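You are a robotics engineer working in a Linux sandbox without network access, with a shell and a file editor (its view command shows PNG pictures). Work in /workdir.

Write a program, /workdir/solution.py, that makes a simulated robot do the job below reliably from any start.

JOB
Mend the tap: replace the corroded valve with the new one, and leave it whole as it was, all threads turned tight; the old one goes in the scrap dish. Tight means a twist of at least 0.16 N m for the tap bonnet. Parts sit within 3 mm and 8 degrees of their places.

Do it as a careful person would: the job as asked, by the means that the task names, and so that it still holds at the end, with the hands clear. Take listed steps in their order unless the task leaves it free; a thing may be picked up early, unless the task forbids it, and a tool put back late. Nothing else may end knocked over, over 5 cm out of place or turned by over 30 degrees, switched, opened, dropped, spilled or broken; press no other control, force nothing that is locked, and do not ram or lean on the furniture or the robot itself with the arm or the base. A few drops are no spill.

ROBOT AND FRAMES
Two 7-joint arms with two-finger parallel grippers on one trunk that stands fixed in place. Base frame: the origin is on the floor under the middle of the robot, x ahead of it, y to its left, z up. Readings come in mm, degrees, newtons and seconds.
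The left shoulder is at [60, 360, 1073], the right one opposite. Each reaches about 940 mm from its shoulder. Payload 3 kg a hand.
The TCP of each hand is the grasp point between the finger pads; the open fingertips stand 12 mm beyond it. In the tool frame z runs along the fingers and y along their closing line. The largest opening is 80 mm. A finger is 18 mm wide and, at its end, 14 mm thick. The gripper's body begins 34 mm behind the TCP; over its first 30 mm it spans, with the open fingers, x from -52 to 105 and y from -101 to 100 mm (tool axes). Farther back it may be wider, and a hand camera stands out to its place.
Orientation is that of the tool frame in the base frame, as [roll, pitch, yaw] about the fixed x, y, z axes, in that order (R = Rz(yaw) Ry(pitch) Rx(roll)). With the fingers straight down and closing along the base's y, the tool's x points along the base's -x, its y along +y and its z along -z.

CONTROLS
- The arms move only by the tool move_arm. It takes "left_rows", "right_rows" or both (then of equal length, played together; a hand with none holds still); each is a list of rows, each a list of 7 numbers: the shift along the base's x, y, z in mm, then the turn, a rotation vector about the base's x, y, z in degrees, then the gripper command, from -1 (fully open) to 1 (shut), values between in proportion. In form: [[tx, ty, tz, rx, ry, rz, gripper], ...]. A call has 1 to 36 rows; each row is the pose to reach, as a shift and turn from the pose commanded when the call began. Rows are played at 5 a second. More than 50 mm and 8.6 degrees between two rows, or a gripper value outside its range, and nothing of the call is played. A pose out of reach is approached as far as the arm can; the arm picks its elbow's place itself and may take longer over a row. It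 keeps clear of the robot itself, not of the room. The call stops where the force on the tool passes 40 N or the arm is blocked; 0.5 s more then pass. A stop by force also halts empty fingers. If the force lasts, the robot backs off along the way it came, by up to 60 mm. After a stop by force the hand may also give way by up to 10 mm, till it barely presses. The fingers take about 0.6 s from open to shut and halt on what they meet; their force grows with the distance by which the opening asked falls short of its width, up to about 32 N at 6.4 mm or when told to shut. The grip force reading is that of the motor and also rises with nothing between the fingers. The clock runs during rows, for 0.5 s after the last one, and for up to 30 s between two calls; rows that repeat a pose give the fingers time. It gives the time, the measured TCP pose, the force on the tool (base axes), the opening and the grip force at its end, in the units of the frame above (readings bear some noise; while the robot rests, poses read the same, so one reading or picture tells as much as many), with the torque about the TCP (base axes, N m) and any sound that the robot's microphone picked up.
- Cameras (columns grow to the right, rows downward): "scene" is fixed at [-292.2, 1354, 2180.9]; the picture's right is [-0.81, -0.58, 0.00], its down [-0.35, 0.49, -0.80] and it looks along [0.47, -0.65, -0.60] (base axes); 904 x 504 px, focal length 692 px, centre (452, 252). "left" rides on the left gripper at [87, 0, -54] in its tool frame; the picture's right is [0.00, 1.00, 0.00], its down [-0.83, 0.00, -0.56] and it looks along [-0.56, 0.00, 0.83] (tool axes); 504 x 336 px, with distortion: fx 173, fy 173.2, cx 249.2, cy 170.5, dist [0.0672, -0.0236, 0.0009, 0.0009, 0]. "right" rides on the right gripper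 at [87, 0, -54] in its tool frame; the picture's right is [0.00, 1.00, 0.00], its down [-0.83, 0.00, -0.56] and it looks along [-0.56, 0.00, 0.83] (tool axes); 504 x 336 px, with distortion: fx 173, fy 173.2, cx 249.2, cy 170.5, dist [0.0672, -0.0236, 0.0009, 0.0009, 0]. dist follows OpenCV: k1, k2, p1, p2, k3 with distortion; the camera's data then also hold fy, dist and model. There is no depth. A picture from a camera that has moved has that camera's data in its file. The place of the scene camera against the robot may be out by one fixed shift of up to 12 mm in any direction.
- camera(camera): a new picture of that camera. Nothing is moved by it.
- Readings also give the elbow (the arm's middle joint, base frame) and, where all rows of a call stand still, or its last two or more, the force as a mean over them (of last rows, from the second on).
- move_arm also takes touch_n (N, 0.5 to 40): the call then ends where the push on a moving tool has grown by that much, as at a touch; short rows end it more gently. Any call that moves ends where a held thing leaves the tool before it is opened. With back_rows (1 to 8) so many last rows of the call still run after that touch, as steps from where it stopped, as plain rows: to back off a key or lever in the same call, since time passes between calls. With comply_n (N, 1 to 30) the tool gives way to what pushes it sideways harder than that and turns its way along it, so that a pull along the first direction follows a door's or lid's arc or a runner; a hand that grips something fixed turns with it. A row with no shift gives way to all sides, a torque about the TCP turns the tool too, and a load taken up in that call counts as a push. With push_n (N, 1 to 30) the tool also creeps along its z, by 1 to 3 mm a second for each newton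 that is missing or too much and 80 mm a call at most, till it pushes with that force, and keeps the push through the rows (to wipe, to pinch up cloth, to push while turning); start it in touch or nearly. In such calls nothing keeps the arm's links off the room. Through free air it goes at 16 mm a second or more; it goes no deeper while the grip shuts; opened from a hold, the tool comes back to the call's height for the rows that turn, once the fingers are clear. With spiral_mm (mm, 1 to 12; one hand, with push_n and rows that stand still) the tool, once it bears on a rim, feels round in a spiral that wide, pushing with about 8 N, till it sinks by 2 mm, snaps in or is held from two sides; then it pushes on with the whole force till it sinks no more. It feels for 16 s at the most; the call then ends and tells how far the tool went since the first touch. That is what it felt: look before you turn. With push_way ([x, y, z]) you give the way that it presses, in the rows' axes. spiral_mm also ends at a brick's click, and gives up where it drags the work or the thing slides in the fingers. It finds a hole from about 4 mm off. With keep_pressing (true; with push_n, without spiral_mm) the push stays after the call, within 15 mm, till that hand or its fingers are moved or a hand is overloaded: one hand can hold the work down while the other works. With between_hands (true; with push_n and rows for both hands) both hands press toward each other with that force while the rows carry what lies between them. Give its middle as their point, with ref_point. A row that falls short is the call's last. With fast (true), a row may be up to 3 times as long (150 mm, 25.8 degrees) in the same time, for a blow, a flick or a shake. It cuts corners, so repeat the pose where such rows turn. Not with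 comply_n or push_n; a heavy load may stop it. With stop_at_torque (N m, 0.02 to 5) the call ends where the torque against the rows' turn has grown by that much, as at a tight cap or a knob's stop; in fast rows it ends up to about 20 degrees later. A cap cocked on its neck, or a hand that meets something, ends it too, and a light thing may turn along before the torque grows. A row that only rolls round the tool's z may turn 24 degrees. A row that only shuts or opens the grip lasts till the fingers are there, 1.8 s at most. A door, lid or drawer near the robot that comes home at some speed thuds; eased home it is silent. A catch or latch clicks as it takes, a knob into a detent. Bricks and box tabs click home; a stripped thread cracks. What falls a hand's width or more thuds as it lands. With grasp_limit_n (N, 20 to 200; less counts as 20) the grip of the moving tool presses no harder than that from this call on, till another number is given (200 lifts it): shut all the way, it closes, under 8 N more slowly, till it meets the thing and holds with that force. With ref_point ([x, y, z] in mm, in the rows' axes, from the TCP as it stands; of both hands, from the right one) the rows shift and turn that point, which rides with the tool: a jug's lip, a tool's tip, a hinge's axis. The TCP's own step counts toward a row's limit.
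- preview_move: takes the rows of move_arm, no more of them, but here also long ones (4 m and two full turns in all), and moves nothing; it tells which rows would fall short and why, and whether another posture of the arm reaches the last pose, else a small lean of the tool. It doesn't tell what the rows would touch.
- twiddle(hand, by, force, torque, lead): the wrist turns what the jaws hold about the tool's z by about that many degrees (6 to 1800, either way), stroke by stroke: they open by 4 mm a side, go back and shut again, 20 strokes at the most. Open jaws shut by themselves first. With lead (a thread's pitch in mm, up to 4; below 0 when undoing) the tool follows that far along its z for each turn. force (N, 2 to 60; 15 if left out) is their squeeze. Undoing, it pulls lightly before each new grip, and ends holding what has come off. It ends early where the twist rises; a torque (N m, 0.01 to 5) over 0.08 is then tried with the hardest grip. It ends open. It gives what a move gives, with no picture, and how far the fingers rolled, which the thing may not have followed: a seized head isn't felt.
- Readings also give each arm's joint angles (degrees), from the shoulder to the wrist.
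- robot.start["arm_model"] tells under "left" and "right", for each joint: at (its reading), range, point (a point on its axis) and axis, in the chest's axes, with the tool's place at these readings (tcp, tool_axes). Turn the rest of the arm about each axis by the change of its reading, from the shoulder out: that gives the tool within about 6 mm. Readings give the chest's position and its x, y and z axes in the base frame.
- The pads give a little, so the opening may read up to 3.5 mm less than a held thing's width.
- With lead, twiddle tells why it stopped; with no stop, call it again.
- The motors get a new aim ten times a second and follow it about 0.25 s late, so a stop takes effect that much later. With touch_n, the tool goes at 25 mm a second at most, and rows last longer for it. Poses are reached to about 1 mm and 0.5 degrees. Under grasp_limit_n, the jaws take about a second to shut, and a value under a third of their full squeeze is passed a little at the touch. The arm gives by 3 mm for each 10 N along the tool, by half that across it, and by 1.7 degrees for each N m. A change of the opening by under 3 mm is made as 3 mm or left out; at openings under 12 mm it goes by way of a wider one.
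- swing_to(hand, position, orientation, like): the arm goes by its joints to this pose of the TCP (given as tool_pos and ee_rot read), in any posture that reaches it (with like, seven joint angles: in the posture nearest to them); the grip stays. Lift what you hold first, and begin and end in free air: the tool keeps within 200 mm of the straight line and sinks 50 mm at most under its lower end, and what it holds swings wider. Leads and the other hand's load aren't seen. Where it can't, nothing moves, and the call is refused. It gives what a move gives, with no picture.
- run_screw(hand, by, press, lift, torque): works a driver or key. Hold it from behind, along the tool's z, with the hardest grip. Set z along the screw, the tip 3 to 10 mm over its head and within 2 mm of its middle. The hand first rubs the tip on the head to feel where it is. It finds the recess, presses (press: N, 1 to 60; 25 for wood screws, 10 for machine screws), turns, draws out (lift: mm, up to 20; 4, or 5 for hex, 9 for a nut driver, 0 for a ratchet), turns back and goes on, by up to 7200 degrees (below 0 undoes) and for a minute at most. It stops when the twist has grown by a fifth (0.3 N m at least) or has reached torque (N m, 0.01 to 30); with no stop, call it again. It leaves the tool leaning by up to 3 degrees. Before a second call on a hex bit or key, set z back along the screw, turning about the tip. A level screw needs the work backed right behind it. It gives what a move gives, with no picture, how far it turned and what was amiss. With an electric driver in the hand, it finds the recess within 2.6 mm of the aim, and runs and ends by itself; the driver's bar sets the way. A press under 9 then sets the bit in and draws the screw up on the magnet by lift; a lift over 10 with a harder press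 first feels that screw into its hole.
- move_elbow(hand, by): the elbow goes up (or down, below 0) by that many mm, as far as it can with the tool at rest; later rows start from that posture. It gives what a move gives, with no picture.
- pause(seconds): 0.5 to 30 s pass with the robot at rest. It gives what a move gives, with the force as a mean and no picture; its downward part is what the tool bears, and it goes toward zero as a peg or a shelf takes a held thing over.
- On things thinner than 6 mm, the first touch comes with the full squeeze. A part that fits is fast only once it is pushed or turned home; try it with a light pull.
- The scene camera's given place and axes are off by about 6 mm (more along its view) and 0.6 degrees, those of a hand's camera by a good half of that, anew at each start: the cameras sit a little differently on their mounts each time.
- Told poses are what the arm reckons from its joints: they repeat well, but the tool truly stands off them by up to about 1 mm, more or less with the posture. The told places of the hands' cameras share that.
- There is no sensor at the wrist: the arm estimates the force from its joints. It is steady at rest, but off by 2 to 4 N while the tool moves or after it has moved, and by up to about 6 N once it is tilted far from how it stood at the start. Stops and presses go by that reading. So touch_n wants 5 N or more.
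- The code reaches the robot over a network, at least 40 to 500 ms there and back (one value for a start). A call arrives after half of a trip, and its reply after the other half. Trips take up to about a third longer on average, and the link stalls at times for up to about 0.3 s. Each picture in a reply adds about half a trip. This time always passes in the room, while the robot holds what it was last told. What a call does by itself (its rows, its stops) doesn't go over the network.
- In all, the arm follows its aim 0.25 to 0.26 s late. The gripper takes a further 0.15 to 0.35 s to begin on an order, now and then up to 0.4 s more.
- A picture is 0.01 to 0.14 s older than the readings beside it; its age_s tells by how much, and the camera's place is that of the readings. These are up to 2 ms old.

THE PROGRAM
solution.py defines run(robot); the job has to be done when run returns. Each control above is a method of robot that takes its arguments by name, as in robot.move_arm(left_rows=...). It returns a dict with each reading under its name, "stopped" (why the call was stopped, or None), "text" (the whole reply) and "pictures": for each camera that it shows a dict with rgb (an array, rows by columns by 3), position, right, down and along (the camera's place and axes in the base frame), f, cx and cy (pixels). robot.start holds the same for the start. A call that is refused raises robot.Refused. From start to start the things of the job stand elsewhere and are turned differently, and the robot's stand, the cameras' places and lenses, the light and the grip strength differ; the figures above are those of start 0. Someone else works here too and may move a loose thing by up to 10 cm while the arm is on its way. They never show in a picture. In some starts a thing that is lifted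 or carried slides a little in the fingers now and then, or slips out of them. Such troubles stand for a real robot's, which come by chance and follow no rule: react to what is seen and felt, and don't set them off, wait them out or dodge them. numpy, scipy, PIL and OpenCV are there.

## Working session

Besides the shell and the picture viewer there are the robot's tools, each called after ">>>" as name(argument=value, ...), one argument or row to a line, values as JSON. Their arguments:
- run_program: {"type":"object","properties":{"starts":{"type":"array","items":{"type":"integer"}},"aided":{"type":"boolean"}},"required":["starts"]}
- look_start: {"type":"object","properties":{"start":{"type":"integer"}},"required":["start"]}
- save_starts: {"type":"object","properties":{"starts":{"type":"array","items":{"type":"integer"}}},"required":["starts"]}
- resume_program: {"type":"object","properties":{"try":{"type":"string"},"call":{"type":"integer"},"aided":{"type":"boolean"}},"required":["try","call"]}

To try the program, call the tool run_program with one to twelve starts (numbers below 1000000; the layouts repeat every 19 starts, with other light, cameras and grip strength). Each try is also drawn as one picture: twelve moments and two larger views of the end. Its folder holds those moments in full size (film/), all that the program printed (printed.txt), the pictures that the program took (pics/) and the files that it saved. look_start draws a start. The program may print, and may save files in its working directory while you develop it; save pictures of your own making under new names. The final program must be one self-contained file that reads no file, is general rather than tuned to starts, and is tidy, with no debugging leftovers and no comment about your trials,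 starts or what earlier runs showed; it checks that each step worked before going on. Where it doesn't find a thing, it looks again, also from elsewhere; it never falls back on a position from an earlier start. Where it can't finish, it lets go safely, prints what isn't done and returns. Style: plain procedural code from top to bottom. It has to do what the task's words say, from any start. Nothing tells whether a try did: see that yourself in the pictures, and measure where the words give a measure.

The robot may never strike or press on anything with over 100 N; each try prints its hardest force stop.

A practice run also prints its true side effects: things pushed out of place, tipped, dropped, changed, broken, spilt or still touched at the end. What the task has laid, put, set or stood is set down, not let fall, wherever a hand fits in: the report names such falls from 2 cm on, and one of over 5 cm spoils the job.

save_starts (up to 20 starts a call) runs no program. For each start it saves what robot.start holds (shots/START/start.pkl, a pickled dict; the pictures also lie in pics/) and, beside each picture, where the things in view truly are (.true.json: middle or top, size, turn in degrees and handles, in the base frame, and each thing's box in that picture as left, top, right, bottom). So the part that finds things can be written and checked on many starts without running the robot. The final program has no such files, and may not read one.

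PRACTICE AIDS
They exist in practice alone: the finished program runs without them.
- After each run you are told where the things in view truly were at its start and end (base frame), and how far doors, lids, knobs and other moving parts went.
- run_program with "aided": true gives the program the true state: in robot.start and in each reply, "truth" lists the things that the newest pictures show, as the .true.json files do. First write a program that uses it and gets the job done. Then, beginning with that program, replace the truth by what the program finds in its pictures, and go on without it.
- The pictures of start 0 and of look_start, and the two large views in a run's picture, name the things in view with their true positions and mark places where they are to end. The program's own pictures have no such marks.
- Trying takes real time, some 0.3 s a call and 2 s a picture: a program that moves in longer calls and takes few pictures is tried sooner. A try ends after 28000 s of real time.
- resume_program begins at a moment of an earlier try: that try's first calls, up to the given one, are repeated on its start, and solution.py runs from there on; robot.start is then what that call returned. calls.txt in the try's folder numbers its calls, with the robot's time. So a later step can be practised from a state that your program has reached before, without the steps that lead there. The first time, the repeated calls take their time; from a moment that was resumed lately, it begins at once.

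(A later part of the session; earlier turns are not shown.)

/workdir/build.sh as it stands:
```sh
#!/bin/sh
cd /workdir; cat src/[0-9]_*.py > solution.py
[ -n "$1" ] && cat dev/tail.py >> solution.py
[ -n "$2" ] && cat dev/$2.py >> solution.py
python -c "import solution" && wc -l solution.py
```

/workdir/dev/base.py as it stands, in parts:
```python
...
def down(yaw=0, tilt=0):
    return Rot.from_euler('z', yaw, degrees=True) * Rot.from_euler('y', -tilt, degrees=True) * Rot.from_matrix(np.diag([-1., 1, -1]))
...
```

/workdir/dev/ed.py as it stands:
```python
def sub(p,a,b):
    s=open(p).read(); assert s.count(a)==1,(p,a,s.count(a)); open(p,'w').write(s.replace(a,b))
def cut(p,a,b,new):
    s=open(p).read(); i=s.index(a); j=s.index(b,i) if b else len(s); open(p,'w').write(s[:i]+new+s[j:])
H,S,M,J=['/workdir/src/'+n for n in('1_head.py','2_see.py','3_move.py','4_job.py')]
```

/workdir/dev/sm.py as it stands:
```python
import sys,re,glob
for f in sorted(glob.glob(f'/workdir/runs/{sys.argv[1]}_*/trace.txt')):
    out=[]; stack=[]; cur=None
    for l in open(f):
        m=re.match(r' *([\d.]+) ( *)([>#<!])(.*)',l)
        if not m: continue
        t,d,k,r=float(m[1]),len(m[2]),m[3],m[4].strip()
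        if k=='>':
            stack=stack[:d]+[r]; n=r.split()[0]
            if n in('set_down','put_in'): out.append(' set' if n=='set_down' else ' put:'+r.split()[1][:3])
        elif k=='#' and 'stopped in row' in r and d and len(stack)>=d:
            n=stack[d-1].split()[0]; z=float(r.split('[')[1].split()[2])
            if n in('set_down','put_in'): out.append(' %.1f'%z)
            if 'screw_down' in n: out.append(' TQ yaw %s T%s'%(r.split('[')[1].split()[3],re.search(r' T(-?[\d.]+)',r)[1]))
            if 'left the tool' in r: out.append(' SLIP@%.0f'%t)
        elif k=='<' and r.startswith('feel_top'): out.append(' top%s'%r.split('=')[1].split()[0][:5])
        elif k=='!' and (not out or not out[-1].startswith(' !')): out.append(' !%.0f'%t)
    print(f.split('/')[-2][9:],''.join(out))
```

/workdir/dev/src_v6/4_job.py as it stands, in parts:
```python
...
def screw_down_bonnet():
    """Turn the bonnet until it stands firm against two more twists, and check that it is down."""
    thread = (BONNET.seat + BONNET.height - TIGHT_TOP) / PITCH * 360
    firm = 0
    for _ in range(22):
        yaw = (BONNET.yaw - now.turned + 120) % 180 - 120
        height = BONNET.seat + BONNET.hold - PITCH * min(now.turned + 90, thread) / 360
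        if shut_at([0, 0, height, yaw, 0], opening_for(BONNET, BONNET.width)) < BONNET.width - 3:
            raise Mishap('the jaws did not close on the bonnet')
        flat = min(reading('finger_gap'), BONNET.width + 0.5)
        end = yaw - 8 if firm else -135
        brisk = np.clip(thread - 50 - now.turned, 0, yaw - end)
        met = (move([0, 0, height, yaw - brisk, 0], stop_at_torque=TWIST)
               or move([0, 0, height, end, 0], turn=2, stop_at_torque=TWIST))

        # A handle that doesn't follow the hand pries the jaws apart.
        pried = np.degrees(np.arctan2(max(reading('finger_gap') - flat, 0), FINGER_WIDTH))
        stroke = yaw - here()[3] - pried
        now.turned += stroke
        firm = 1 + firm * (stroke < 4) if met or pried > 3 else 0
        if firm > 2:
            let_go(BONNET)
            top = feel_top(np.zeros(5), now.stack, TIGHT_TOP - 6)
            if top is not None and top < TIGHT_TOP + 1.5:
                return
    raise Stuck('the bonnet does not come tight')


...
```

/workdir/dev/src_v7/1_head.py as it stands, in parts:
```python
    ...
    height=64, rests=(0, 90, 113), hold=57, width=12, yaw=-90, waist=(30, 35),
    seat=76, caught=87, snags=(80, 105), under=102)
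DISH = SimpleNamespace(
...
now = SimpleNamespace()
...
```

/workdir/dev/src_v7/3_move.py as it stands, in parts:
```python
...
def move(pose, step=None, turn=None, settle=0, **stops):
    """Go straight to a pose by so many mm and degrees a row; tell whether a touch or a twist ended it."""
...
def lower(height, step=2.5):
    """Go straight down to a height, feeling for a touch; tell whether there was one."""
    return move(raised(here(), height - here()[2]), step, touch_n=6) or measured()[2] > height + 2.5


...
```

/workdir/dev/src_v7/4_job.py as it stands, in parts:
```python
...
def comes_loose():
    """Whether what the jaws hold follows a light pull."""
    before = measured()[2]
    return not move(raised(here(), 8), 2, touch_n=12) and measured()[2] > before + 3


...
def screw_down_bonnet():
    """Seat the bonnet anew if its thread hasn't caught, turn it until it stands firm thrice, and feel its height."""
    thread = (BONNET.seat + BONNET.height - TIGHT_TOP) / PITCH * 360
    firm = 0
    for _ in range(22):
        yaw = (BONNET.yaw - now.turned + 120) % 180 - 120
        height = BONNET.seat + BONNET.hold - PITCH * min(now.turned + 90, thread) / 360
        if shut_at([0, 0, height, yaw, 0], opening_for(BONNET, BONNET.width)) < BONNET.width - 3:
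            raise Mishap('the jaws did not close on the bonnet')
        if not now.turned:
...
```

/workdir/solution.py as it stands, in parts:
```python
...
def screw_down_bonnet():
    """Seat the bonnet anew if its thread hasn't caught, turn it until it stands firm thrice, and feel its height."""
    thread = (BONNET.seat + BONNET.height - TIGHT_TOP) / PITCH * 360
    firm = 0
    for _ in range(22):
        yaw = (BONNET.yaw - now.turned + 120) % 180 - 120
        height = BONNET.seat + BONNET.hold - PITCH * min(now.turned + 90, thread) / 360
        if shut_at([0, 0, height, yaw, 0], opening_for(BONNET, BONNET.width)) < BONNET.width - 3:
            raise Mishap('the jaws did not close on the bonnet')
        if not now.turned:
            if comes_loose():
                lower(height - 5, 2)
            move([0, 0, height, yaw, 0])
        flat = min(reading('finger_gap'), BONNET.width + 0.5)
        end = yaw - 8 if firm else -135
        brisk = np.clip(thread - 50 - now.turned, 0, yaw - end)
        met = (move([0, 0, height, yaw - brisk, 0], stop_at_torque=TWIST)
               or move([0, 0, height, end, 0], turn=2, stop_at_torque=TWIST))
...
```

>>> run_program(
  starts=[232,233,234,235,236,237,238,239,240,241,242,243],
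)

```text
start 232: the program ran to its end; ended at 612 s after 360 calls; force stops 0; side effects: none; picture: runs/041_start232/film.png
truly, at the start (base frame, mm): new valve middle [628.0, -58.0, 762.0], turned 116.0 degrees; tap bonnet middle [686.0, 78.0, 842.0], turned -135.0 degrees; scrap top [454.0, -56.0, 744.0], turned -4.0 degrees; tap leaflet middle [701.0, -180.0, 873.0], turned -137.0 degrees; scrap dish middle [454.0, -56.0, 751.0], turned -4.0 degrees; siphon flask middle [785.0, -375.0, 823.0], turned -135.0 degrees
truly, at the end (base frame, mm): guide bush middle [686.0, 78.0, 820.0], turned -133.0 degrees; tap bonnet middle [686.0, 78.0, 842.0], turned -136.0 degrees; corroded valve middle [454.0, -57.0, 766.0], turned -150.0 degrees; scrap top [454.0, -57.0, 744.0], turned -4.0 degrees; tap leaflet middle [701.0, -180.0, 873.0], turned -137.0 degrees; scrap dish middle [454.0, -57.0, 751.0], turned -4.0 degrees; siphon leaflet middle [1069.0, 190.0, 873.0], turned 45.0 degrees; square iron post middle [909.0, -251.0, 813.0], turned 45.0 degrees
The tap is mended.

start 233: the program ran to its end; ended at 639 s after 335 calls; force stops 0; side effects: none; picture: runs/041_start233/film.png
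truly, at the start (base frame, mm): new valve middle [590.0, 8.0, 762.0], turned -74.0 degrees; tap bonnet middle [630.0, 140.0, 842.0], turned -90.0 degrees; scrap top [660.0, -130.0, 744.0], turned -90.0 degrees; scrap dish middle [660.0, -130.0, 751.0], turned -90.0 degrees; tap leaflet middle [843.0, 7.0, 873.0], turned -88.0 degrees
truly, at the end (base frame, mm): new valve middle [630.0, 140.0, 820.0], turned -45.0 degrees; guide bush middle [630.0, 140.0, 820.0], turned -86.0 degrees; tap bonnet middle [630.0, 140.0, 842.0], turned -91.0 degrees; corroded valve middle [660.0, -129.0, 766.0], turned -105.0 degrees; scrap top [660.0, -130.0, 744.0], turned -90.0 degrees; tap leaflet middle [843.0, 7.0, 873.0], turned -88.0 degrees; scrap dish middle [660.0, -130.0, 751.0], turned -90.0 degrees; siphon leaflet middle [821.0, 490.0, 873.0], turned 90.0 degrees
The tap is mended.

start 234: the program ran to its end; ended at 560 s after 336 calls; force stops 0; side effects: none; picture: runs/041_start234/film.png
truly, at the start (base frame, mm): new valve middle [605.0, 56.0, 762.0], turned -168.0 degrees; tap bonnet middle [730.0, 140.0, 842.0], turned -90.0 degrees; scrap top [684.0, -120.0, 744.0], turned -63.0 degrees; scrap dish middle [684.0, -120.0, 751.0], turned -63.0 degrees; tap leaflet middle [883.0, 17.0, 873.0], turned -85.0 degrees
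truly, at the end (base frame, mm): guide bush middle [731.0, 140.0, 820.0], turned -90.0 degrees; tap bonnet middle [730.0, 140.0, 842.0], turned -91.0 degrees; corroded valve middle [686.0, -120.0, 766.0], turned -90.0 degrees; scrap top [684.0, -120.0, 744.0], turned -63.0 degrees; tap leaflet middle [883.0, 17.0, 873.0], turned -85.0 degrees; scrap dish middle [684.0, -120.0, 751.0], turned -63.0 degrees; siphon leaflet middle [921.0, 490.0, 873.0], turned 90.0 degrees; square iron post middle [1120.0, 65.0, 813.0], turned 90.0 degrees
The tap is mended.

start 235: the program ran to its end; ended at 667 s after 336 calls; force stops 0; side effects: none; picture: runs/041_start235/film.png
truly, at the start (base frame, mm): new valve middle [535.0, 99.0, 762.0], turned -25.0 degrees; tap bonnet middle [680.0, 140.0, 842.0], turned -90.0 degrees; scrap top [647.0, -111.0, 744.0], turned -171.0 degrees; scrap dish middle [647.0, -111.0, 751.0], turned -171.0 degrees; siphon leaflet middle [871.0, 490.0, 873.0], turned 90.0 degrees; tap leaflet middle [863.0, 10.0, 873.0], turned -91.0 degrees
truly, at the end (base frame, mm): tap bonnet middle [680.0, 140.0, 842.0], turned -91.0 degrees; corroded valve middle [647.0, -112.0, 766.0], turned -124.0 degrees; scrap top [647.0, -111.0, 744.0], turned -171.0 degrees; tap leaflet middle [863.0, 10.0, 873.0], turned -91.0 degrees; scrap dish middle [647.0, -111.0, 751.0], turned -171.0 degrees; siphon leaflet middle [871.0, 490.0, 873.0], turned 90.0 degrees
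The tap is mended.

start 236: the program ran to its end; ended at 522 s after 333 calls; force stops 0; side effects: none; picture: runs/041_start236/film.png
truly, at the start (base frame, mm): new valve middle [671.0, 29.0, 762.0], turned -166.0 degrees; tap bonnet middle [730.0, 140.0, 842.0], turned -90.0 degrees; scrap top [715.0, -75.0, 744.0], turned -44.0 degrees; scrap dish middle [715.0, -75.0, 751.0], turned -44.0 degrees
truly, at the end (base frame, mm): new valve middle [731.0, 140.0, 820.0], turned -105.0 degrees; guide bush middle [730.0, 140.0, 820.0], turned -90.0 degrees; tap bonnet middle [730.0, 140.0, 842.0], turned -91.0 degrees; corroded valve middle [716.0, -75.0, 766.0], turned -75.0 degrees; scrap top [715.0, -75.0, 744.0], turned -44.0 degrees; tap leaflet middle [947.0, 8.0, 873.0], turned -91.0 degrees; scrap dish middle [715.0, -75.0, 751.0], turned -44.0 degrees; siphon leaflet middle [921.0, 490.0, 873.0], turned 90.0 degrees; square iron post middle [1120.0, 65.0, 813.0], turned 90.0 degrees
The tap is mended.

start 237: the program ran to its end; ended at 527 s after 333 calls; force stops 0; side effects: none; picture: runs/041_start237/film.png
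truly, at the start (base frame, mm): new valve middle [600.0, 52.0, 762.0], turned -92.0 degrees; tap bonnet middle [730.0, 140.0, 842.0], turned -90.0 degrees; scrap top [658.0, -116.0, 744.0], turned 177.0 degrees; scrap dish middle [658.0, -116.0, 751.0], turned 177.0 degrees; tap leaflet middle [880.0, -36.0, 873.0], turned -90.0 degrees
truly, at the end (base frame, mm): guide bush middle [730.0, 140.0, 820.0], turned -92.0 degrees; tap bonnet middle [730.0, 140.0, 842.0], turned -107.0 degrees; corroded valve middle [658.0, -117.0, 766.0], turned -150.0 degrees; scrap top [658.0, -116.0, 744.0], turned 177.0 degrees; tap leaflet middle [880.0, -36.0, 873.0], turned -90.0 degrees; scrap dish middle [658.0, -116.0, 751.0], turned 177.0 degrees; siphon leaflet middle [921.0, 490.0, 873.0], turned 90.0 degrees; square iron post middle [1120.0, 65.0, 813.0], turned 90.0 degrees
The tap is mended.

start 238: the program ran to its end; ended at 600 s after 367 calls; force stops 0; side effects: none; picture: runs/041_start238/film.png
truly, at the start (base frame, mm): new valve middle [733.0, 13.0, 762.0], turned 146.0 degrees; tap bonnet middle [680.0, 190.0, 842.0], turned -90.0 degrees; scrap top [710.0, -80.0, 744.0], turned -90.0 degrees; scrap dish middle [710.0, -80.0, 751.0], turned -90.0 degrees; tap leaflet middle [886.0, 58.0, 873.0], turned -93.0 degrees
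truly, at the end (base frame, mm): new valve middle [680.0, 189.0, 820.0], turned 145.0 degrees; guide bush middle [680.0, 190.0, 820.0], turned -90.0 degrees; tap bonnet middle [680.0, 190.0, 842.0], turned -91.0 degrees; corroded valve middle [710.0, -81.0, 766.0], turned -105.0 degrees; scrap top [710.0, -80.0, 744.0], turned -90.0 degrees; tap leaflet middle [886.0, 58.0, 873.0], turned -93.0 degrees; scrap dish middle [710.0, -80.0, 751.0], turned -90.0 degrees; siphon leaflet middle [871.0, 540.0, 873.0], turned 90.0 degrees; square iron post middle [1070.0, 115.0, 813.0], turned 90.0 degrees
The tap is mended.

start 239: the program ran to its end; ended at 559 s after 354 calls; force stops 0; side effects: none; picture: runs/041_start239/film.png
truly, at the start (base frame, mm): new valve middle [661.0, -2.0, 762.0], turned 179.0 degrees; tap bonnet middle [730.0, 140.0, 842.0], turned -90.0 degrees; scrap top [760.0, -130.0, 744.0], turned -90.0 degrees; scrap dish middle [760.0, -130.0, 751.0], turned -90.0 degrees
truly, at the end (base frame, mm): new valve middle [730.0, 140.0, 820.0], turned 178.0 degrees; guide bush middle [730.0, 139.0, 820.0], turned -90.0 degrees; tap bonnet middle [730.0, 140.0, 842.0], turned -91.0 degrees; corroded valve middle [764.0, -131.0, 766.0], turned -105.0 degrees; scrap top [760.0, -130.0, 744.0], turned -90.0 degrees; tap leaflet middle [932.0, 42.0, 873.0], turned -89.0 degrees; scrap dish middle [760.0, -130.0, 751.0], turned -90.0 degrees; siphon leaflet middle [921.0, 490.0, 873.0], turned 90.0 degrees
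Mishap: the jaws did not close on the bonnet.
The tap is mended.

start 240: the program ran to its end; ended at 596 s after 360 calls; force stops 0; side effects: none; picture: runs/041_start240/film.png
truly, at the start (base frame, mm): new valve middle [636.0, -163.0, 762.0], turned -104.0 degrees; tap bonnet middle [630.0, 90.0, 842.0], turned -90.0 degrees; scrap top [508.0, 5.0, 744.0], turned 125.0 degrees; tap leaflet middle [815.0, -51.0, 873.0], turned -100.0 degrees; scrap dish middle [508.0, 5.0, 751.0], turned 125.0 degrees
truly, at the end (base frame, mm): tap bonnet middle [630.0, 90.0, 842.0], turned -91.0 degrees; corroded valve middle [507.0, 6.0, 766.0], turned -90.0 degrees; scrap top [508.0, 5.0, 744.0], turned 125.0 degrees; tap leaflet middle [815.0, -51.0, 873.0], turned -100.0 degrees; scrap dish middle [508.0, 5.0, 751.0], turned 125.0 degrees; siphon leaflet middle [821.0, 440.0, 873.0], turned 90.0 degrees; square iron post middle [1020.0, 15.0, 813.0], turned 90.0 degrees
The tap is mended.

start 241: the program ran to its end; ended at 593 s after 358 calls; force stops 0; side effects: none; picture: runs/041_start241/film.png
truly, at the start (base frame, mm): new valve middle [784.0, 18.0, 762.0], turned -134.0 degrees; tap bonnet middle [730.0, 140.0, 842.0], turned -90.0 degrees; scrap top [760.0, -130.0, 744.0], turned -90.0 degrees; scrap dish middle [760.0, -130.0, 751.0], turned -90.0 degrees
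truly, at the end (base frame, mm): new valve middle [730.0, 140.0, 820.0], turned -119.0 degrees; guide bush middle [730.0, 140.0, 820.0], turned -95.0 degrees; tap bonnet middle [730.0, 140.0, 842.0], turned -91.0 degrees; corroded valve middle [764.0, -131.0, 766.0], turned -105.0 degrees; scrap top [761.0, -131.0, 744.0], turned -90.0 degrees; tap leaflet middle [932.0, 25.0, 873.0], turned -91.0 degrees; scrap dish middle [761.0, -131.0, 751.0], turned -90.0 degrees; siphon leaflet middle [921.0, 490.0, 873.0], turned 90.0 degrees; square iron post middle [1120.0, 65.0, 813.0], turned 90.0 degrees
The tap is mended.

start 242: the program ran to its end; ended at 659 s after 412 calls; force stops 0; side effects: none; picture: runs/041_start242/film.png
truly, at the start (base frame, mm): new valve middle [537.0, -85.0, 762.0], turned 64.0 degrees; tap bonnet middle [680.0, 90.0, 842.0], turned -90.0 degrees; scrap top [686.0, -96.0, 744.0], turned 148.0 degrees; scrap dish middle [686.0, -96.0, 751.0], turned 148.0 degrees
truly, at the end (base frame, mm): new valve middle [680.0, 89.0, 820.0], turned 79.0 degrees; guide bush middle [680.0, 89.0, 820.0], turned -136.0 degrees; tap bonnet middle [680.0, 90.0, 842.0], turned -91.0 degrees; corroded valve middle [685.0, -96.0, 766.0], turned -60.0 degrees; scrap top [686.0, -96.0, 744.0], turned 148.0 degrees; tap leaflet middle [881.0, -48.0, 873.0], turned -89.0 degrees; scrap dish middle [686.0, -96.0, 751.0], turned 148.0 degrees; siphon leaflet middle [871.0, 440.0, 873.0], turned 90.0 degrees
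Mishap: the new valve slipped out of the fingers.
The tap is mended.

start 243: the program ran to its end; ended at 653 s after 338 calls; force stops 0; side effects: none; picture: runs/041_start243/film.png
truly, at the start (base frame, mm): new valve middle [607.0, -42.0, 762.0], turned 121.0 degrees; tap bonnet middle [680.0, 240.0, 842.0], turned -90.0 degrees; scrap top [710.0, -30.0, 744.0], turned -90.0 degrees; scrap dish middle [710.0, -30.0, 751.0], turned -90.0 degrees
truly, at the end (base frame, mm): guide bush middle [680.0, 240.0, 820.0], turned -90.0 degrees; tap bonnet middle [680.0, 240.0, 842.0], turned -91.0 degrees; corroded valve middle [710.0, -31.0, 766.0], turned -105.0 degrees; scrap top [710.0, -30.0, 744.0], turned -90.0 degrees; tap leaflet middle [898.0, 91.0, 873.0], turned -91.0 degrees; scrap dish middle [710.0, -30.0, 751.0], turned -90.0 degrees; siphon leaflet middle [871.0, 590.0, 873.0], turned 90.0 degrees; square iron post middle [1070.0, 165.0, 813.0], turned 90.0 degrees
The tap is mended.
```

```bash
cd /workdir && python dev/sm.py 041 | sed 's/.*put:new/put:new/' | cut -c1-200; awk '/> put_in bonnet/{p=1} p' runs/041_start237/trace.txt | cut -c1-100 | sed 's/  */ /g' | grep -E '#|loose' | head -24; echo; awk '/> screw_down_bonnet/{p=1} p' runs/041_start236/trace.txt | cut -c1-100 | sed 's/  */ /g' | grep -E '#|loose' | sed -n 5,12p; grep -h -A12 '> screw_down_bonnet' runs/041_*/trace.txt | grep -c 'comes_loose  = True'
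```

```text
put:new 94.0 top101.6 top18.90 put:gui 92.2 top89.60 put:bon 134.0 top139.6 TQ yaw -90.0 T0.15 TQ yaw -91.8 T0.21 TQ yaw -92.3 T0.27 TQ yaw -93.4 T0.38 top133.8
put:new 93.9 top102.1 top19.10 put:gui 91.6 top89.90 put:bon 134.3 top140.0 TQ yaw -90.0 T0.02 TQ yaw -91.2 T0.13 TQ yaw -91.2 T0.34 TQ yaw -92.0 T0.23 top133.9
put:new 94.0 top102.4 top18.90 put:gui 92.7 top90.50 put:bon 134.7 top140.5 TQ yaw -90.0 T0.01 TQ yaw -91.9 T0.09 TQ yaw -91.7 T0.13 TQ yaw -92.3 T0.42 top134.6
put:new 93.9 top102.1 top19.20 put:gui 92.8 top90.10 put:bon 134.9 top140.1 TQ yaw -90.1 T0.16 TQ yaw -91.4 T0.18 TQ yaw -91.4 T0.07 TQ yaw -91.7 T0.27 top134.2
put:new 94.1 top102.0 top18.70 put:gui 92.6 top89.70 put:bon 134.5 top140.2 TQ yaw -90.1 T0.19 TQ yaw -91.2 T0.32 TQ yaw -91.9 T0.34 TQ yaw -92.6 T0.47 top134.0
put:new 93.8 top101.7 top18.90 put:gui 92.1 top89.90 put:bon 135.1 top139.9 TQ yaw -108.0 T0.27 TQ yaw -108.3 T0.38 TQ yaw -107.8 T0.24 top134.0
put:new 94.2 top101.8 top19.00 put:gui 99.1 92.2 top89.90 put:bon 134.7 top139.9 TQ yaw -89.8 T0.20 TQ yaw -88.6 T0.19 TQ yaw -95.3 T0.32 TQ yaw -95.3 T0.16 TQ yaw -95.1 T0.20 top133.9
put:new 93.7 top101.9 top19.10 put:gui 92.3 top89.90 !364 put:bon 134.5 top140.2 TQ yaw -90.0 T0.02 TQ yaw -95.7 T0.02 TQ yaw -95.9 T0.05 TQ yaw -94.8 T0.12 top134.0
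put:new 94.1 top101.9 top18.90 put:gui 92.2 top89.70 put:bon 134.4 top139.8 TQ yaw -89.8 T0.01 TQ yaw -91.7 T0.19 TQ yaw -95.2 T0.19 TQ yaw -98.4 T0.48 top133.9
put:new 94.0 top101.7 top19.00 put:gui 92.2 top90.10 put:bon 134.5 top140.0 TQ yaw -90.1 T0.16 TQ yaw -91.6 T0.38 TQ yaw -93.2 T0.19 TQ yaw -95.0 T0.23 top133.9
put:new 94.4 top101.7 top18.70 put:gui 92.7 top89.60 put:bon 139.8 140.3 142.3 140.3 140.8 140.6 142.5 top139.8 TQ yaw -90.0 T0.00 TQ yaw -91.2 T-0.07 TQ yaw -91.2 T0.10 TQ yaw -91.5 T0.23 top133.7
put:new 93.9 top101.8 top18.80 put:gui 99.4 92.4 top89.70 put:bon 134.9 top139.9 TQ yaw -90.0 T0.15 TQ yaw -93.5 T0.35 TQ yaw -96.1 T0.49 TQ yaw -95.7 T0.40 top134.2
 364.5 #249 [-0.5 0.4 178.1 -90.1 -0.1] e[-0.5 0.4 0.1] g11.9 F[0.1 -0.4 -2.7] T-0.11 
 365.7 #250 [-0.5 0.4 177.9 -90.1 -0.1] e[-0.5 0.4 -0.1] g11.9 F[0.1 -0.4 -2.8] T-0.10 
 371.0 #251 [-0.1 -0.0 135.1 -90.1 -0.1] e g11.6 F[-0.1 1.1 0.2] T0.07 stopped in row 23 (left ha
 372.4 #252 [-1.3 -0.0 135.0 -90.1 -0.1] e[-1.3 -0.0 -0.1] g69.6 F[-0.2 2.0 -0.7] T0.08 
 373.2 #253 [-0.8 0.6 164.3 -90.1 -0.1] e[-0.8 0.6 -0.8] g69.6 F[0.1 0.5 -1.0] T0.11 
 374.0 #254 [-1.0 0.7 168.9 -90.1 -0.1] e[-1.0 0.7 -0.1] g69.6 F[-0.4 0.0 -1.5] T0.13 
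 375.6 #255 [-0.2 1.1 169.2 0.4 -0.2] e[-0.2 1.1 0.2] g69.6 F[-0.5 1.1 -0.1] T0.01 
 377.2 #256 [-0.3 0.7 169.1 0.1 -0.2] e[-0.3 0.7 0.1] g0.0 F[-0.5 0.9 -0.3] T-0.01 
 379.8 #257 [-0.6 -0.0 151.9 0.1 -0.2] e g0.0 F[-0.7 2.5 -0.3] T0.05 stopped in row 10 (left han
 380.6 #258 [-0.8 0.3 159.7 0.1 -0.2] e[-0.8 0.3 -0.2] g0.0 F[-0.2 1.4 -0.6] T0.00 
 382.2 #259 [-0.8 0.3 159.8 0.1 -0.2] e[-0.8 0.3 -0.1] g69.6 F[-0.1 1.3 -0.4] T-0.01 
 383.0 #260 [-0.6 0.4 167.8 0.1 -0.2] e[-0.6 0.4 0.2] g69.6 F[-0.5 1.4 -0.1] T0.17 
 384.6 #261 [-0.5 0.8 167.6 -90.3 0.1] e[-0.5 0.8 -0.0] g69.6 F[1.6 1.0 -0.9] T0.03 
 387.0 #262 [-1.1 0.3 132.1 -90.0 -0.1] e[-1.1 0.3 -0.5] g69.6 F[2.6 2.2 0.1] T0.03 
 387.8 #263 [-0.9 0.4 132.3 -89.9 -0.0] e[-0.9 0.4 -0.3] g69.6 F[2.6 2.2 0.1] T0.02 
 389.4 #264 [0.1 0.2 134.0 -89.9 -0.0] e[0.1 0.2 1.4] g11.9 F[4.7 2.5 2.5] T0.06 
 389.4 > comes_loose 
 390.9 #265 [-0.3 0.3 134.0 -89.9 -0.0] e g11.9 F[3.0 1.2 -0.5] T0.09 stopped in row 4 (left hand
 390.9 < comes_loose = False (0.0s)
 391.7 #266 [-0.3 0.3 134.0 -89.9 -0.0] e[-0.3 0.3 1.4] g11.9 F[2.3 1.4 1.3] T0.08 
 392.9 #267 [0.4 0.1 133.9 -135.2 -0.1] e[0.4 0.1 1.3] g11.9 F[5.5 -0.6 1.4] T0.08 
 394.7 #268 [0.2 0.2 133.5 -135.1 -0.1] e[0.2 0.2 0.9] g70.3 F[-0.2 0.3 -0.3] T0.04 
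 399.5 #269 [-0.0 0.4 133.0 29.6 -0.0] e[-0.0 0.4 0.5] g70.3 F[1.9 1.3 0.9] T-0.06 
 400.7 #270 [-0.4 0.1 133.1 45.0 0.0] e[-0.4 0.1 0.7] g70.3 F[-1.9 0.7 -2.4] T0.11 

 384.1 #262 [-0.1 0.0 132.6 -90.1 0.1] e[-0.1 0.0 -0.0] g70.0 F[0.1 -2.1 2.5] T0.12 
 385.5 #263 [0.0 -0.1 134.4 -90.1 0.1] e[0.0 -0.1 1.8] g12.0 F[-1.8 -1.5 4.3] T0.13 
 385.5 > comes_loose 
 386.9 #264 [-0.1 0.0 140.3 -90.1 0.1] e[-0.1 0.0 -0.3] g12.0 F[0.0 -1.5 -1.5] T0.06 
 386.9 < comes_loose = True (0.0s)
 388.5 #265 [-0.1 -0.2 134.7 -90.1 0.1] e g12.0 F[-0.6 -0.9 1.5] T0.19 stopped in row 5 (left hand
 389.3 #266 [-0.1 -0.2 134.7 -90.1 0.1] e[-0.1 -0.2 2.1] g12.0 F[-2.3 -0.3 5.4] T0.18 
 390.9 #267 [-0.1 -0.1 134.5 -135.1 0.1] e[-0.1 -0.1 1.9] g12.0 F[-1.2 -0.9 4.6] T0.21 
11
```

```bash
cd /workdir/dev && python mkres.py 041_start237 -1 9 "now.stack = 140" && sed -i 's/^        if not now.turned:$/        if False:/' ../solution.py && grep -c 'if False' ../solution.py; awk '/> screw_down_bonnet/{p=1} p' ../runs/041_start237/trace.txt | cut -c1-100 | sed 's/  */ /g' | grep -E '#' | sed -n '13,22p'; grep -h -A1 '> comes_loose' ../runs/041_start23[234]/trace.txt | grep '#' | cut -c1-100 | sed 's/  */ /g' | head -12
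```

```text
1239 solution.py
82044
1
 402.3 #271 [0.1 -0.1 134.1 45.0 0.0] e[0.1 -0.1 1.7] g11.9 F[0.5 0.2 0.1] T0.01 
 404.7 #272 [0.2 -0.1 133.3 -117.2 -0.0] e[0.2 -0.1 0.9] g11.9 F[3.6 0.3 -0.3] T-0.03 
 405.5 #273 [0.3 -0.1 133.3 -135.0 0.0] e[0.3 -0.1 0.9] g11.9 F[4.1 -1.0 -1.0] T0.09 
 407.7 #274 [0.1 -0.1 133.0 -135.0 0.0] e[0.1 -0.1 0.6] g69.6 F[-0.8 1.0 -1.6] T0.13 
 412.5 #275 [-0.5 0.8 132.3 29.5 -0.1] e[-0.5 0.8 0.5] g69.6 F[-0.4 1.3 0.0] T-0.02 
 413.7 #276 [-0.9 0.1 132.0 44.9 -0.2] e[-0.9 0.1 0.3] g69.6 F[-1.8 1.0 -1.7] T0.15 
 415.3 #277 [-0.4 -0.3 133.2 44.8 -0.1] e[-0.4 -0.3 1.5] g11.9 F[-0.6 -1.1 0.3] T0.04 
 417.7 #278 [0.2 0.3 132.6 -117.1 -0.2] e[0.2 0.3 0.9] g11.9 F[4.8 -1.2 0.7] T-0.07 
 418.5 #279 [0.4 0.2 132.5 -135.3 -0.2] e[0.4 0.2 0.8] g11.9 F[4.7 -0.1 -0.9] T0.11 
 420.5 #280 [-0.0 0.2 132.4 -135.1 -0.2] e[-0.0 0.2 0.7] g70.0 F[-0.5 1.5 -1.6] T0.08 
 43.6 #24 [-0.1 -0.1 128.3 45.3 0.1] e g12.0 F[1.2 -0.6 1.4] T0.27 stopped in row 4 (left hand)
 56.9 #32 [0.6 0.6 128.7 45.6 -0.0] e g12.0 F[0.6 0.3 0.6] T0.20 stopped in row 4 (left hand): 
 70.1 #40 [0.2 0.4 129.6 45.4 0.3] e g12.0 F[0.8 0.2 0.3] T0.16 stopped in row 4 (left hand): t
 83.2 #48 [0.6 0.6 130.4 45.6 0.3] e g12.0 F[2.6 -0.1 -0.8] T0.04 stopped in row 4 (left hand):
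 97.1 #56 [0.4 0.2 131.1 45.1 -0.1] e g12.0 F[0.8 -1.3 0.3] T0.13 stopped in row 4 (left hand):
 110.7 #64 [0.4 0.4 132.0 45.3 0.0] e g12.0 F[3.2 -1.4 1.3] T0.14 stopped in row 4 (left hand): 
 124.1 #72 [0.6 0.6 132.5 45.4 -0.1] e g12.0 F[2.9 -0.1 -0.8] T0.16 stopped in row 4 (left hand)
 137.6 #80 [0.1 0.4 133.7 44.9 0.1] e g12.0 F[-1.0 0.7 0.6] T0.07 stopped in row 4 (left hand): 
 151.0 #88 [0.2 -0.4 140.3 45.0 -0.1] e[-0.1 -0.4 -0.5] g12.0 F[-0.8 -0.5 -1.4] T-0.01 
 285.6 #175 [55.4 -136.5 40.3 -15.0 -0.2] e[-0.0 -0.4 -0.7] g8.2 F[-0.2 -0.4 -0.9] T0.03 
 466.3 #291 [0.5 -0.2 140.6 -90.0 -0.2] e[0.2 -0.5 -0.0] g12.0 F[-0.3 0.0 -0.6] T0.01 
 48.1 #24 [-0.4 -0.3 128.9 45.1 -0.1] e g11.9 F[-1.2 -0.4 -0.3] T0.05 stopped in row 4 (left ha
```

>>> resume_program(
  try="041_start237",
  call=258,
  aided=true,
)

```text
start 237: the program ran to its end; ended at 523 s after 73 calls; force stops 0; side effects: none; picture: runs/042_start237/film.png
truly, at the start (base frame, mm): new valve middle [600.0, 52.0, 762.0], turned -92.0 degrees; tap bonnet middle [730.0, 140.0, 842.0], turned -90.0 degrees; scrap top [658.0, -116.0, 744.0], turned 177.0 degrees; scrap dish middle [658.0, -116.0, 751.0], turned 177.0 degrees; tap leaflet middle [880.0, -36.0, 873.0], turned -90.0 degrees
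truly, at the end (base frame, mm): new valve middle [729.0, 140.0, 820.0], turned -92.0 degrees; tap bonnet middle [730.0, 140.0, 842.0], turned -92.0 degrees; corroded valve middle [658.0, -117.0, 766.0], turned -150.0 degrees; scrap top [658.0, -116.0, 744.0], turned 177.0 degrees; tap leaflet middle [880.0, -36.0, 873.0], turned -90.0 degrees; scrap dish middle [658.0, -116.0, 751.0], turned 177.0 degrees; siphon leaflet middle [921.0, 490.0, 873.0], turned 90.0 degrees; square iron post middle [1120.0, 65.0, 813.0], turned 90.0 degrees
The tap is mended.
```

```bash
cd /workdir/dev && python - <<'E'
from ed import *
sub(J,"""        if not now.turned:
            if comes_loose():
                lower(height - 5, 2)
            move([0, 0, height, yaw, 0])
""","")
sub(J,'''"""Seat the bonnet anew if its thread hasn't caught, turn it until it stands firm thrice, and feel its height."""''','''"""Turn the bonnet until it stands firm against two more twists, and check that it is down."""''')
sub(H,"snags=(80, 105)","snags=(87, 105)")
E
grep -n -B1 -A3 '> put_in bonnet' ../runs/037_start212/trace.txt | cut -c1-90; python mkres.py 037_start212 -1 8 "BONNET.place = None; now.stack = 102; now.gap = 0; hold(BONNET, [0, 0, here()[2] - 25, 0, 0]); put_in(BONNET)"
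```

```text
498- 408.2   #278 [-0.2 -0.5 173.8 -90.0 -0.1] e[-0.2 -0.5 -0.2] g11.5 F[0.0 -3.4 -1.2] T-
499: 408.2   > put_in bonnet
500- 409.0    #279 [-0.3 -0.1 178.2 -90.0 -0.1] e[-0.3 -0.1 0.2] g11.5 F[0.6 -2.7 -2.7] T0
501- 410.3    #280 [-0.3 -0.0 178.2 -90.0 -0.1] e[-0.3 -0.0 0.2] g11.5 F[0.5 -2.7 -2.7] T0
502- 415.1    #281 [0.1 -0.0 140.1 -90.0 -0.1] e g11.5 F[-0.5 -1.3 -0.6] T0.19 stopped in 
1235 solution.py
82556
```

>>> resume_program(
  try="037_start212",
  call=278,
  aided=true,
)

```text
start 212: the program ran to its end; ended at 573 s after 83 calls; force stops 0; side effects: none; picture: runs/043_start212/film.png
truly, at the start (base frame, mm): new valve middle [451.0, 114.0, 762.0], turned 153.0 degrees; tap bonnet middle [380.0, 90.0, 842.0], turned -90.0 degrees; scrap top [410.0, -180.0, 744.0], turned -90.0 degrees; siphon leaflet middle [571.0, 440.0, 873.0], turned 90.0 degrees; tap leaflet middle [587.0, -23.0, 873.0], turned -87.0 degrees; siphon flask middle [770.0, -160.0, 823.0], turned -90.0 degrees; ice tube middle [770.0, -80.0, 786.0], turned -90.0 degrees; square iron post middle [770.0, 15.0, 813.0], turned 90.0 degrees; scrap dish middle [410.0, -180.0, 751.0], turned -90.0 degrees; parts holder middle [770.0, -78.0, 768.0], turned 90.0 degrees; ring arm middle [760.0, 425.0, 746.0], turned 90.0 degrees; siphon foot middle [770.0, 190.0, 768.0], turned 90.0 degrees
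truly, at the end (base frame, mm): new valve middle [380.0, 90.0, 820.0], turned 154.0 degrees; tap bonnet middle [380.0, 90.0, 842.0], turned -91.0 degrees; corroded valve middle [412.0, -181.0, 766.0], turned -105.0 degrees; scrap top [410.0, -180.0, 744.0], turned -90.0 degrees; tap leaflet middle [587.0, -23.0, 873.0], turned -87.0 degrees; scrap dish middle [410.0, -180.0, 751.0], turned -90.0 degrees; siphon leaflet middle [571.0, 440.0, 873.0], turned 90.0 degrees
The tap is mended.
```

```bash
cd /workdir && ./build.sh dev && rm -r dev/src_v7 && cp -r src dev/src_v7
```

```text
1235 solution.py
```

>>> run_program(
  starts=[244,245,246,247,248,249,250,251,252,253,254,255],
)

```text
start 244: the program ran to its end; ended at 543 s after 356 calls; force stops 0; side effects: none; picture: runs/044_start244/film.png
truly, at the start (base frame, mm): new valve middle [644.0, 26.0, 762.0], turned 169.0 degrees; tap bonnet middle [730.0, 90.0, 842.0], turned -90.0 degrees; scrap top [600.0, -75.0, 744.0], turned 96.0 degrees
truly, at the end (base frame, mm): guide bush middle [731.0, 90.0, 820.0], turned -86.0 degrees; tap bonnet middle [730.0, 90.0, 842.0], turned -91.0 degrees; corroded valve middle [601.0, -75.0, 766.0], turned -105.0 degrees; scrap top [600.0, -75.0, 744.0], turned 96.0 degrees; tap leaflet middle [911.0, -92.0, 873.0], turned -91.0 degrees; scrap dish middle [600.0, -75.0, 751.0], turned 96.0 degrees; siphon leaflet middle [921.0, 440.0, 873.0], turned 90.0 degrees; square iron post middle [1120.0, 15.0, 813.0], turned 90.0 degrees
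The tap is mended.

start 245: the program ran to its end; ended at 738 s after 465 calls; force stops 0; side effects: none; picture: runs/044_start245/film.png
truly, at the start (base frame, mm): new valve middle [802.0, 59.0, 762.0], turned 56.0 degrees; tap bonnet middle [730.0, 140.0, 842.0], turned -90.0 degrees; scrap top [664.0, -22.0, 744.0], turned 58.0 degrees; scrap dish middle [664.0, -22.0, 751.0], turned 58.0 degrees
truly, at the end (base frame, mm): new valve middle [730.0, 140.0, 820.0], turned 55.0 degrees; guide bush middle [730.0, 140.0, 820.0], turned -90.0 degrees; tap bonnet middle [730.0, 140.0, 842.0], turned -91.0 degrees; corroded valve middle [665.0, -22.0, 766.0], turned -114.0 degrees; scrap top [664.0, -22.0, 744.0], turned 58.0 degrees; tap leaflet middle [939.0, 12.0, 873.0], turned -91.0 degrees; scrap dish middle [664.0, -22.0, 751.0], turned 58.0 degrees; siphon leaflet middle [921.0, 490.0, 873.0], turned 90.0 degrees
Mishap: the corroded valve slipped out of the fingers.
Mishap: the bonnet slipped out of the fingers.
The tap is mended.

start 246: the program ran to its end; ended at 593 s after 331 calls; force stops 0; side effects: none; picture: runs/044_start246/film.png
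truly, at the start (base frame, mm): new valve middle [569.0, -143.0, 762.0], turned 129.0 degrees; tap bonnet middle [680.0, 90.0, 842.0], turned -90.0 degrees; scrap top [710.0, -180.0, 744.0], turned -90.0 degrees; scrap dish middle [710.0, -180.0, 751.0], turned -90.0 degrees; siphon leaflet middle [871.0, 440.0, 873.0], turned 90.0 degrees; tap leaflet middle [875.0, -79.0, 873.0], turned -90.0 degrees
truly, at the end (base frame, mm): new valve middle [680.0, 90.0, 820.0], turned 131.0 degrees; guide bush middle [680.0, 89.0, 820.0], turned -90.0 degrees; tap bonnet middle [680.0, 90.0, 842.0], turned -91.0 degrees; corroded valve middle [715.0, -181.0, 766.0], turned -105.0 degrees; scrap top [710.0, -180.0, 744.0], turned -90.0 degrees; tap leaflet middle [875.0, -79.0, 873.0], turned -90.0 degrees; scrap dish middle [710.0, -180.0, 751.0], turned -90.0 degrees; siphon leaflet middle [871.0, 440.0, 873.0], turned 90.0 degrees
The tap is mended.

start 247: the program ran to its end; ended at 641 s after 399 calls; force stops 0; side effects: none; picture: runs/044_start247/film.png
truly, at the start (base frame, mm): new valve middle [651.0, 87.0, 762.0], turned -177.0 degrees; tap bonnet middle [730.0, 140.0, 842.0], turned -90.0 degrees; scrap top [684.0, -100.0, 744.0], turned -83.0 degrees; scrap dish middle [684.0, -100.0, 751.0], turned -83.0 degrees
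truly, at the end (base frame, mm): new valve middle [730.0, 140.0, 820.0], turned -177.0 degrees; guide bush middle [730.0, 140.0, 820.0], turned -87.0 degrees; tap bonnet middle [730.0, 140.0, 842.0], turned -91.0 degrees; corroded valve middle [689.0, -99.0, 751.0], turned -92.0 degrees; scrap top [688.0, -102.0, 744.0], turned -83.0 degrees; tap leaflet middle [872.0, 36.0, 873.0], turned -91.0 degrees; scrap dish middle [688.0, -102.0, 751.0], turned -83.0 degrees; siphon leaflet middle [921.0, 490.0, 873.0], turned 90.0 degrees
Mishap: the corroded valve slipped out of the fingers.
The tap is mended.

start 248: the program ran to its end; ended at 690 s after 350 calls; force stops 0; side effects: none; picture: runs/044_start248/film.png
truly, at the start (base frame, mm): new valve middle [590.0, -20.0, 762.0], turned 103.0 degrees; tap bonnet middle [730.0, 140.0, 842.0], turned -90.0 degrees; scrap top [753.0, -70.0, 744.0], turned -88.0 degrees; scrap dish middle [753.0, -70.0, 751.0], turned -88.0 degrees
truly, at the end (base frame, mm): new valve middle [730.0, 140.0, 820.0], turned 103.0 degrees; guide bush middle [729.0, 140.0, 820.0], turned -93.0 degrees; tap bonnet middle [730.0, 140.0, 842.0], turned -91.0 degrees; corroded valve middle [755.0, -71.0, 766.0], turned -105.0 degrees; scrap top [753.0, -70.0, 744.0], turned -88.0 degrees; tap leaflet middle [939.0, -1.0, 873.0], turned -87.0 degrees; scrap dish middle [753.0, -70.0, 751.0], turned -88.0 degrees; siphon leaflet middle [921.0, 490.0, 873.0], turned 90.0 degrees
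The tap is mended.

start 249: the program ran to its end; ended at 742 s after 481 calls; force stops 0; side effects: none; picture: runs/044_start249/film.png
truly, at the start (base frame, mm): new valve middle [546.0, 11.0, 762.0], turned 55.0 degrees; tap bonnet middle [680.0, 190.0, 842.0], turned -90.0 degrees; scrap top [710.0, -80.0, 744.0], turned -90.0 degrees; scrap dish middle [710.0, -80.0, 751.0], turned -90.0 degrees; tap leaflet middle [890.0, 82.0, 873.0], turned -93.0 degrees
truly, at the end (base frame, mm): new valve middle [679.0, 190.0, 820.0], turned 138.0 degrees; guide bush middle [680.0, 190.0, 820.0], turned -90.0 degrees; tap bonnet middle [680.0, 190.0, 842.0], turned 89.0 degrees; corroded valve middle [708.0, -79.0, 766.0], turned -99.0 degrees; scrap top [710.0, -80.0, 744.0], turned -90.0 degrees; tap leaflet middle [890.0, 82.0, 873.0], turned -93.0 degrees; scrap dish middle [710.0, -80.0, 751.0], turned -90.0 degrees; siphon leaflet middle [871.0, 540.0, 873.0], turned 90.0 degrees
Mishap: the corroded valve slipped out of the fingers.
Mishap: the new valve slipped out of the fingers.
Mishap: the bonnet slipped out of the fingers.
The tap is mended.

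start 250: the program ran to its end; ended at 754 s after 453 calls; force stops 0; side effects: none; picture: runs/044_start250/film.png
truly, at the start (base frame, mm): new valve middle [451.0, 114.0, 762.0], turned 153.0 degrees; tap bonnet middle [380.0, 90.0, 842.0], turned -90.0 degrees; scrap top [410.0, -180.0, 744.0], turned -90.0 degrees; siphon leaflet middle [571.0, 440.0, 873.0], turned 90.0 degrees; tap leaflet middle [587.0, -23.0, 873.0], turned -87.0 degrees; scrap dish middle [410.0, -180.0, 751.0], turned -90.0 degrees; ring arm middle [760.0, 424.0, 746.0], turned 90.0 degrees; siphon foot middle [770.0, 190.0, 768.0], turned 90.0 degrees; siphon flask middle [770.0, -160.0, 823.0], turned -90.0 degrees; square iron post middle [770.0, 15.0, 813.0], turned 90.0 degrees; parts holder middle [770.0, -78.0, 768.0], turned 90.0 degrees; iron vine leaf middle [890.0, 375.0, 746.0], turned 90.0 degrees
truly, at the end (base frame, mm): tap bonnet middle [380.0, 90.0, 842.0], turned -90.0 degrees; corroded valve middle [412.0, -181.0, 766.0], turned -105.0 degrees; scrap top [410.0, -180.0, 744.0], turned -90.0 degrees; tap leaflet middle [587.0, -23.0, 873.0], turned -87.0 degrees; scrap dish middle [410.0, -180.0, 751.0], turned -90.0 degrees; siphon leaflet middle [571.0, 440.0, 873.0], turned 90.0 degrees
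Mishap: the new valve slipped out of the fingers.
The tap is mended.

start 251: the program ran to its end; ended at 578 s after 377 calls; force stops 0; side effects: none; picture: runs/044_start251/film.png
truly, at the start (base frame, mm): new valve middle [628.0, -58.0, 762.0], turned 116.0 degrees; tap bonnet middle [686.0, 78.0, 842.0], turned -135.0 degrees; scrap top [454.0, -56.0, 744.0], turned -4.0 degrees; tap leaflet middle [701.0, -180.0, 873.0], turned -137.0 degrees; siphon flask middle [785.0, -375.0, 823.0], turned -135.0 degrees; scrap dish middle [454.0, -56.0, 751.0], turned -4.0 degrees
truly, at the end (base frame, mm): guide bush middle [686.0, 78.0, 820.0], turned -136.0 degrees; tap bonnet middle [686.0, 78.0, 842.0], turned -136.0 degrees; corroded valve middle [454.0, -56.0, 766.0], turned -150.0 degrees; scrap top [454.0, -57.0, 744.0], turned -4.0 degrees; tap leaflet middle [701.0, -180.0, 873.0], turned -137.0 degrees; scrap dish middle [454.0, -57.0, 751.0], turned -4.0 degrees; siphon leaflet middle [1069.0, 190.0, 873.0], turned 45.0 degrees; square iron post middle [909.0, -251.0, 813.0], turned 45.0 degrees
Mishap: the jaws did not close on the bonnet.
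The tap is mended.

start 252: the program ran to its end; ended at 620 s after 412 calls; force stops 1, the hardest at 40 N; side effects: none; picture: runs/044_start252/film.png
truly, at the start (base frame, mm): new valve middle [590.0, 8.0, 762.0], turned -74.0 degrees; tap bonnet middle [630.0, 140.0, 842.0], turned -90.0 degrees; scrap top [660.0, -130.0, 744.0], turned -90.0 degrees; tap leaflet middle [843.0, 7.0, 873.0], turned -88.0 degrees; scrap dish middle [660.0, -130.0, 751.0], turned -90.0 degrees; siphon leaflet middle [821.0, 490.0, 873.0], turned 90.0 degrees
truly, at the end (base frame, mm): guide bush middle [630.0, 139.0, 820.0], turned -94.0 degrees; tap bonnet middle [630.0, 140.0, 842.0], turned -90.0 degrees; corroded valve middle [661.0, -130.0, 766.0], turned -105.0 degrees; scrap top [660.0, -131.0, 744.0], turned -90.0 degrees; tap leaflet middle [843.0, 7.0, 873.0], turned -88.0 degrees; scrap dish middle [660.0, -131.0, 751.0], turned -90.0 degrees; siphon leaflet middle [821.0, 490.0, 873.0], turned 90.0 degrees
Mishap: the fingers met something on their way down.
Mishap: the new valve did not go in.
The tap is mended.

start 253: the program ran to its end; ended at 527 s after 341 calls; force stops 0; side effects: none; picture: runs/044_start253/film.png
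truly, at the start (base frame, mm): new valve middle [605.0, 56.0, 762.0], turned -168.0 degrees; tap bonnet middle [730.0, 140.0, 842.0], turned -90.0 degrees; scrap top [684.0, -120.0, 744.0], turned -63.0 degrees; scrap dish middle [684.0, -120.0, 751.0], turned -63.0 degrees; tap leaflet middle [883.0, 17.0, 873.0], turned -85.0 degrees
truly, at the end (base frame, mm): new valve middle [730.0, 140.0, 820.0], turned 177.0 degrees; guide bush middle [730.0, 139.0, 820.0], turned -90.0 degrees; tap bonnet middle [730.0, 140.0, 842.0], turned -92.0 degrees; corroded valve middle [685.0, -120.0, 766.0], turned -90.0 degrees; scrap top [685.0, -121.0, 744.0], turned -63.0 degrees; tap leaflet middle [883.0, 17.0, 873.0], turned -85.0 degrees; scrap dish middle [685.0, -121.0, 751.0], turned -63.0 degrees; siphon leaflet middle [921.0, 490.0, 873.0], turned 90.0 degrees
The tap is mended.

start 254: the program ran to its end; ended at 701 s after 360 calls; force stops 0; side effects: none; picture: runs/044_start254/film.png
truly, at the start (base frame, mm): new valve middle [535.0, 99.0, 762.0], turned -25.0 degrees; tap bonnet middle [680.0, 140.0, 842.0], turned -90.0 degrees; scrap top [647.0, -111.0, 744.0], turned -171.0 degrees; scrap dish middle [647.0, -111.0, 751.0], turned -171.0 degrees; tap leaflet middle [863.0, 10.0, 873.0], turned -91.0 degrees
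truly, at the end (base frame, mm): new valve middle [680.0, 140.0, 820.0], turned -24.0 degrees; guide bush middle [681.0, 139.0, 820.0], turned -114.0 degrees; tap bonnet middle [680.0, 140.0, 842.0], turned -92.0 degrees; corroded valve middle [647.0, -112.0, 766.0], turned -135.0 degrees; scrap top [647.0, -111.0, 744.0], turned -171.0 degrees; tap leaflet middle [863.0, 10.0, 873.0], turned -91.0 degrees; scrap dish middle [647.0, -111.0, 751.0], turned -171.0 degrees; siphon leaflet middle [871.0, 490.0, 873.0], turned 90.0 degrees; square iron post middle [1070.0, 65.0, 813.0], turned 90.0 degrees
The tap is mended.

start 255: the program ran to its end; ended at 559 s after 347 calls; force stops 0; side effects: none; picture: runs/044_start255/film.png
truly, at the start (base frame, mm): new valve middle [671.0, 29.0, 762.0], turned -166.0 degrees; tap bonnet middle [730.0, 140.0, 842.0], turned -90.0 degrees; scrap top [715.0, -75.0, 744.0], turned -44.0 degrees; scrap dish middle [715.0, -75.0, 751.0], turned -44.0 degrees
truly, at the end (base frame, mm): guide bush middle [731.0, 140.0, 820.0], turned -107.0 degrees; tap bonnet middle [730.0, 140.0, 842.0], turned -91.0 degrees; corroded valve middle [716.0, -76.0, 766.0], turned -75.0 degrees; scrap top [715.0, -75.0, 744.0], turned -44.0 degrees; tap leaflet middle [947.0, 8.0, 873.0], turned -91.0 degrees; scrap dish middle [715.0, -75.0, 751.0], turned -44.0 degrees; siphon leaflet middle [921.0, 490.0, 873.0], turned 90.0 degrees
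Mishap: the guide bush is not felt where it is seen.
The tap is mended.
```

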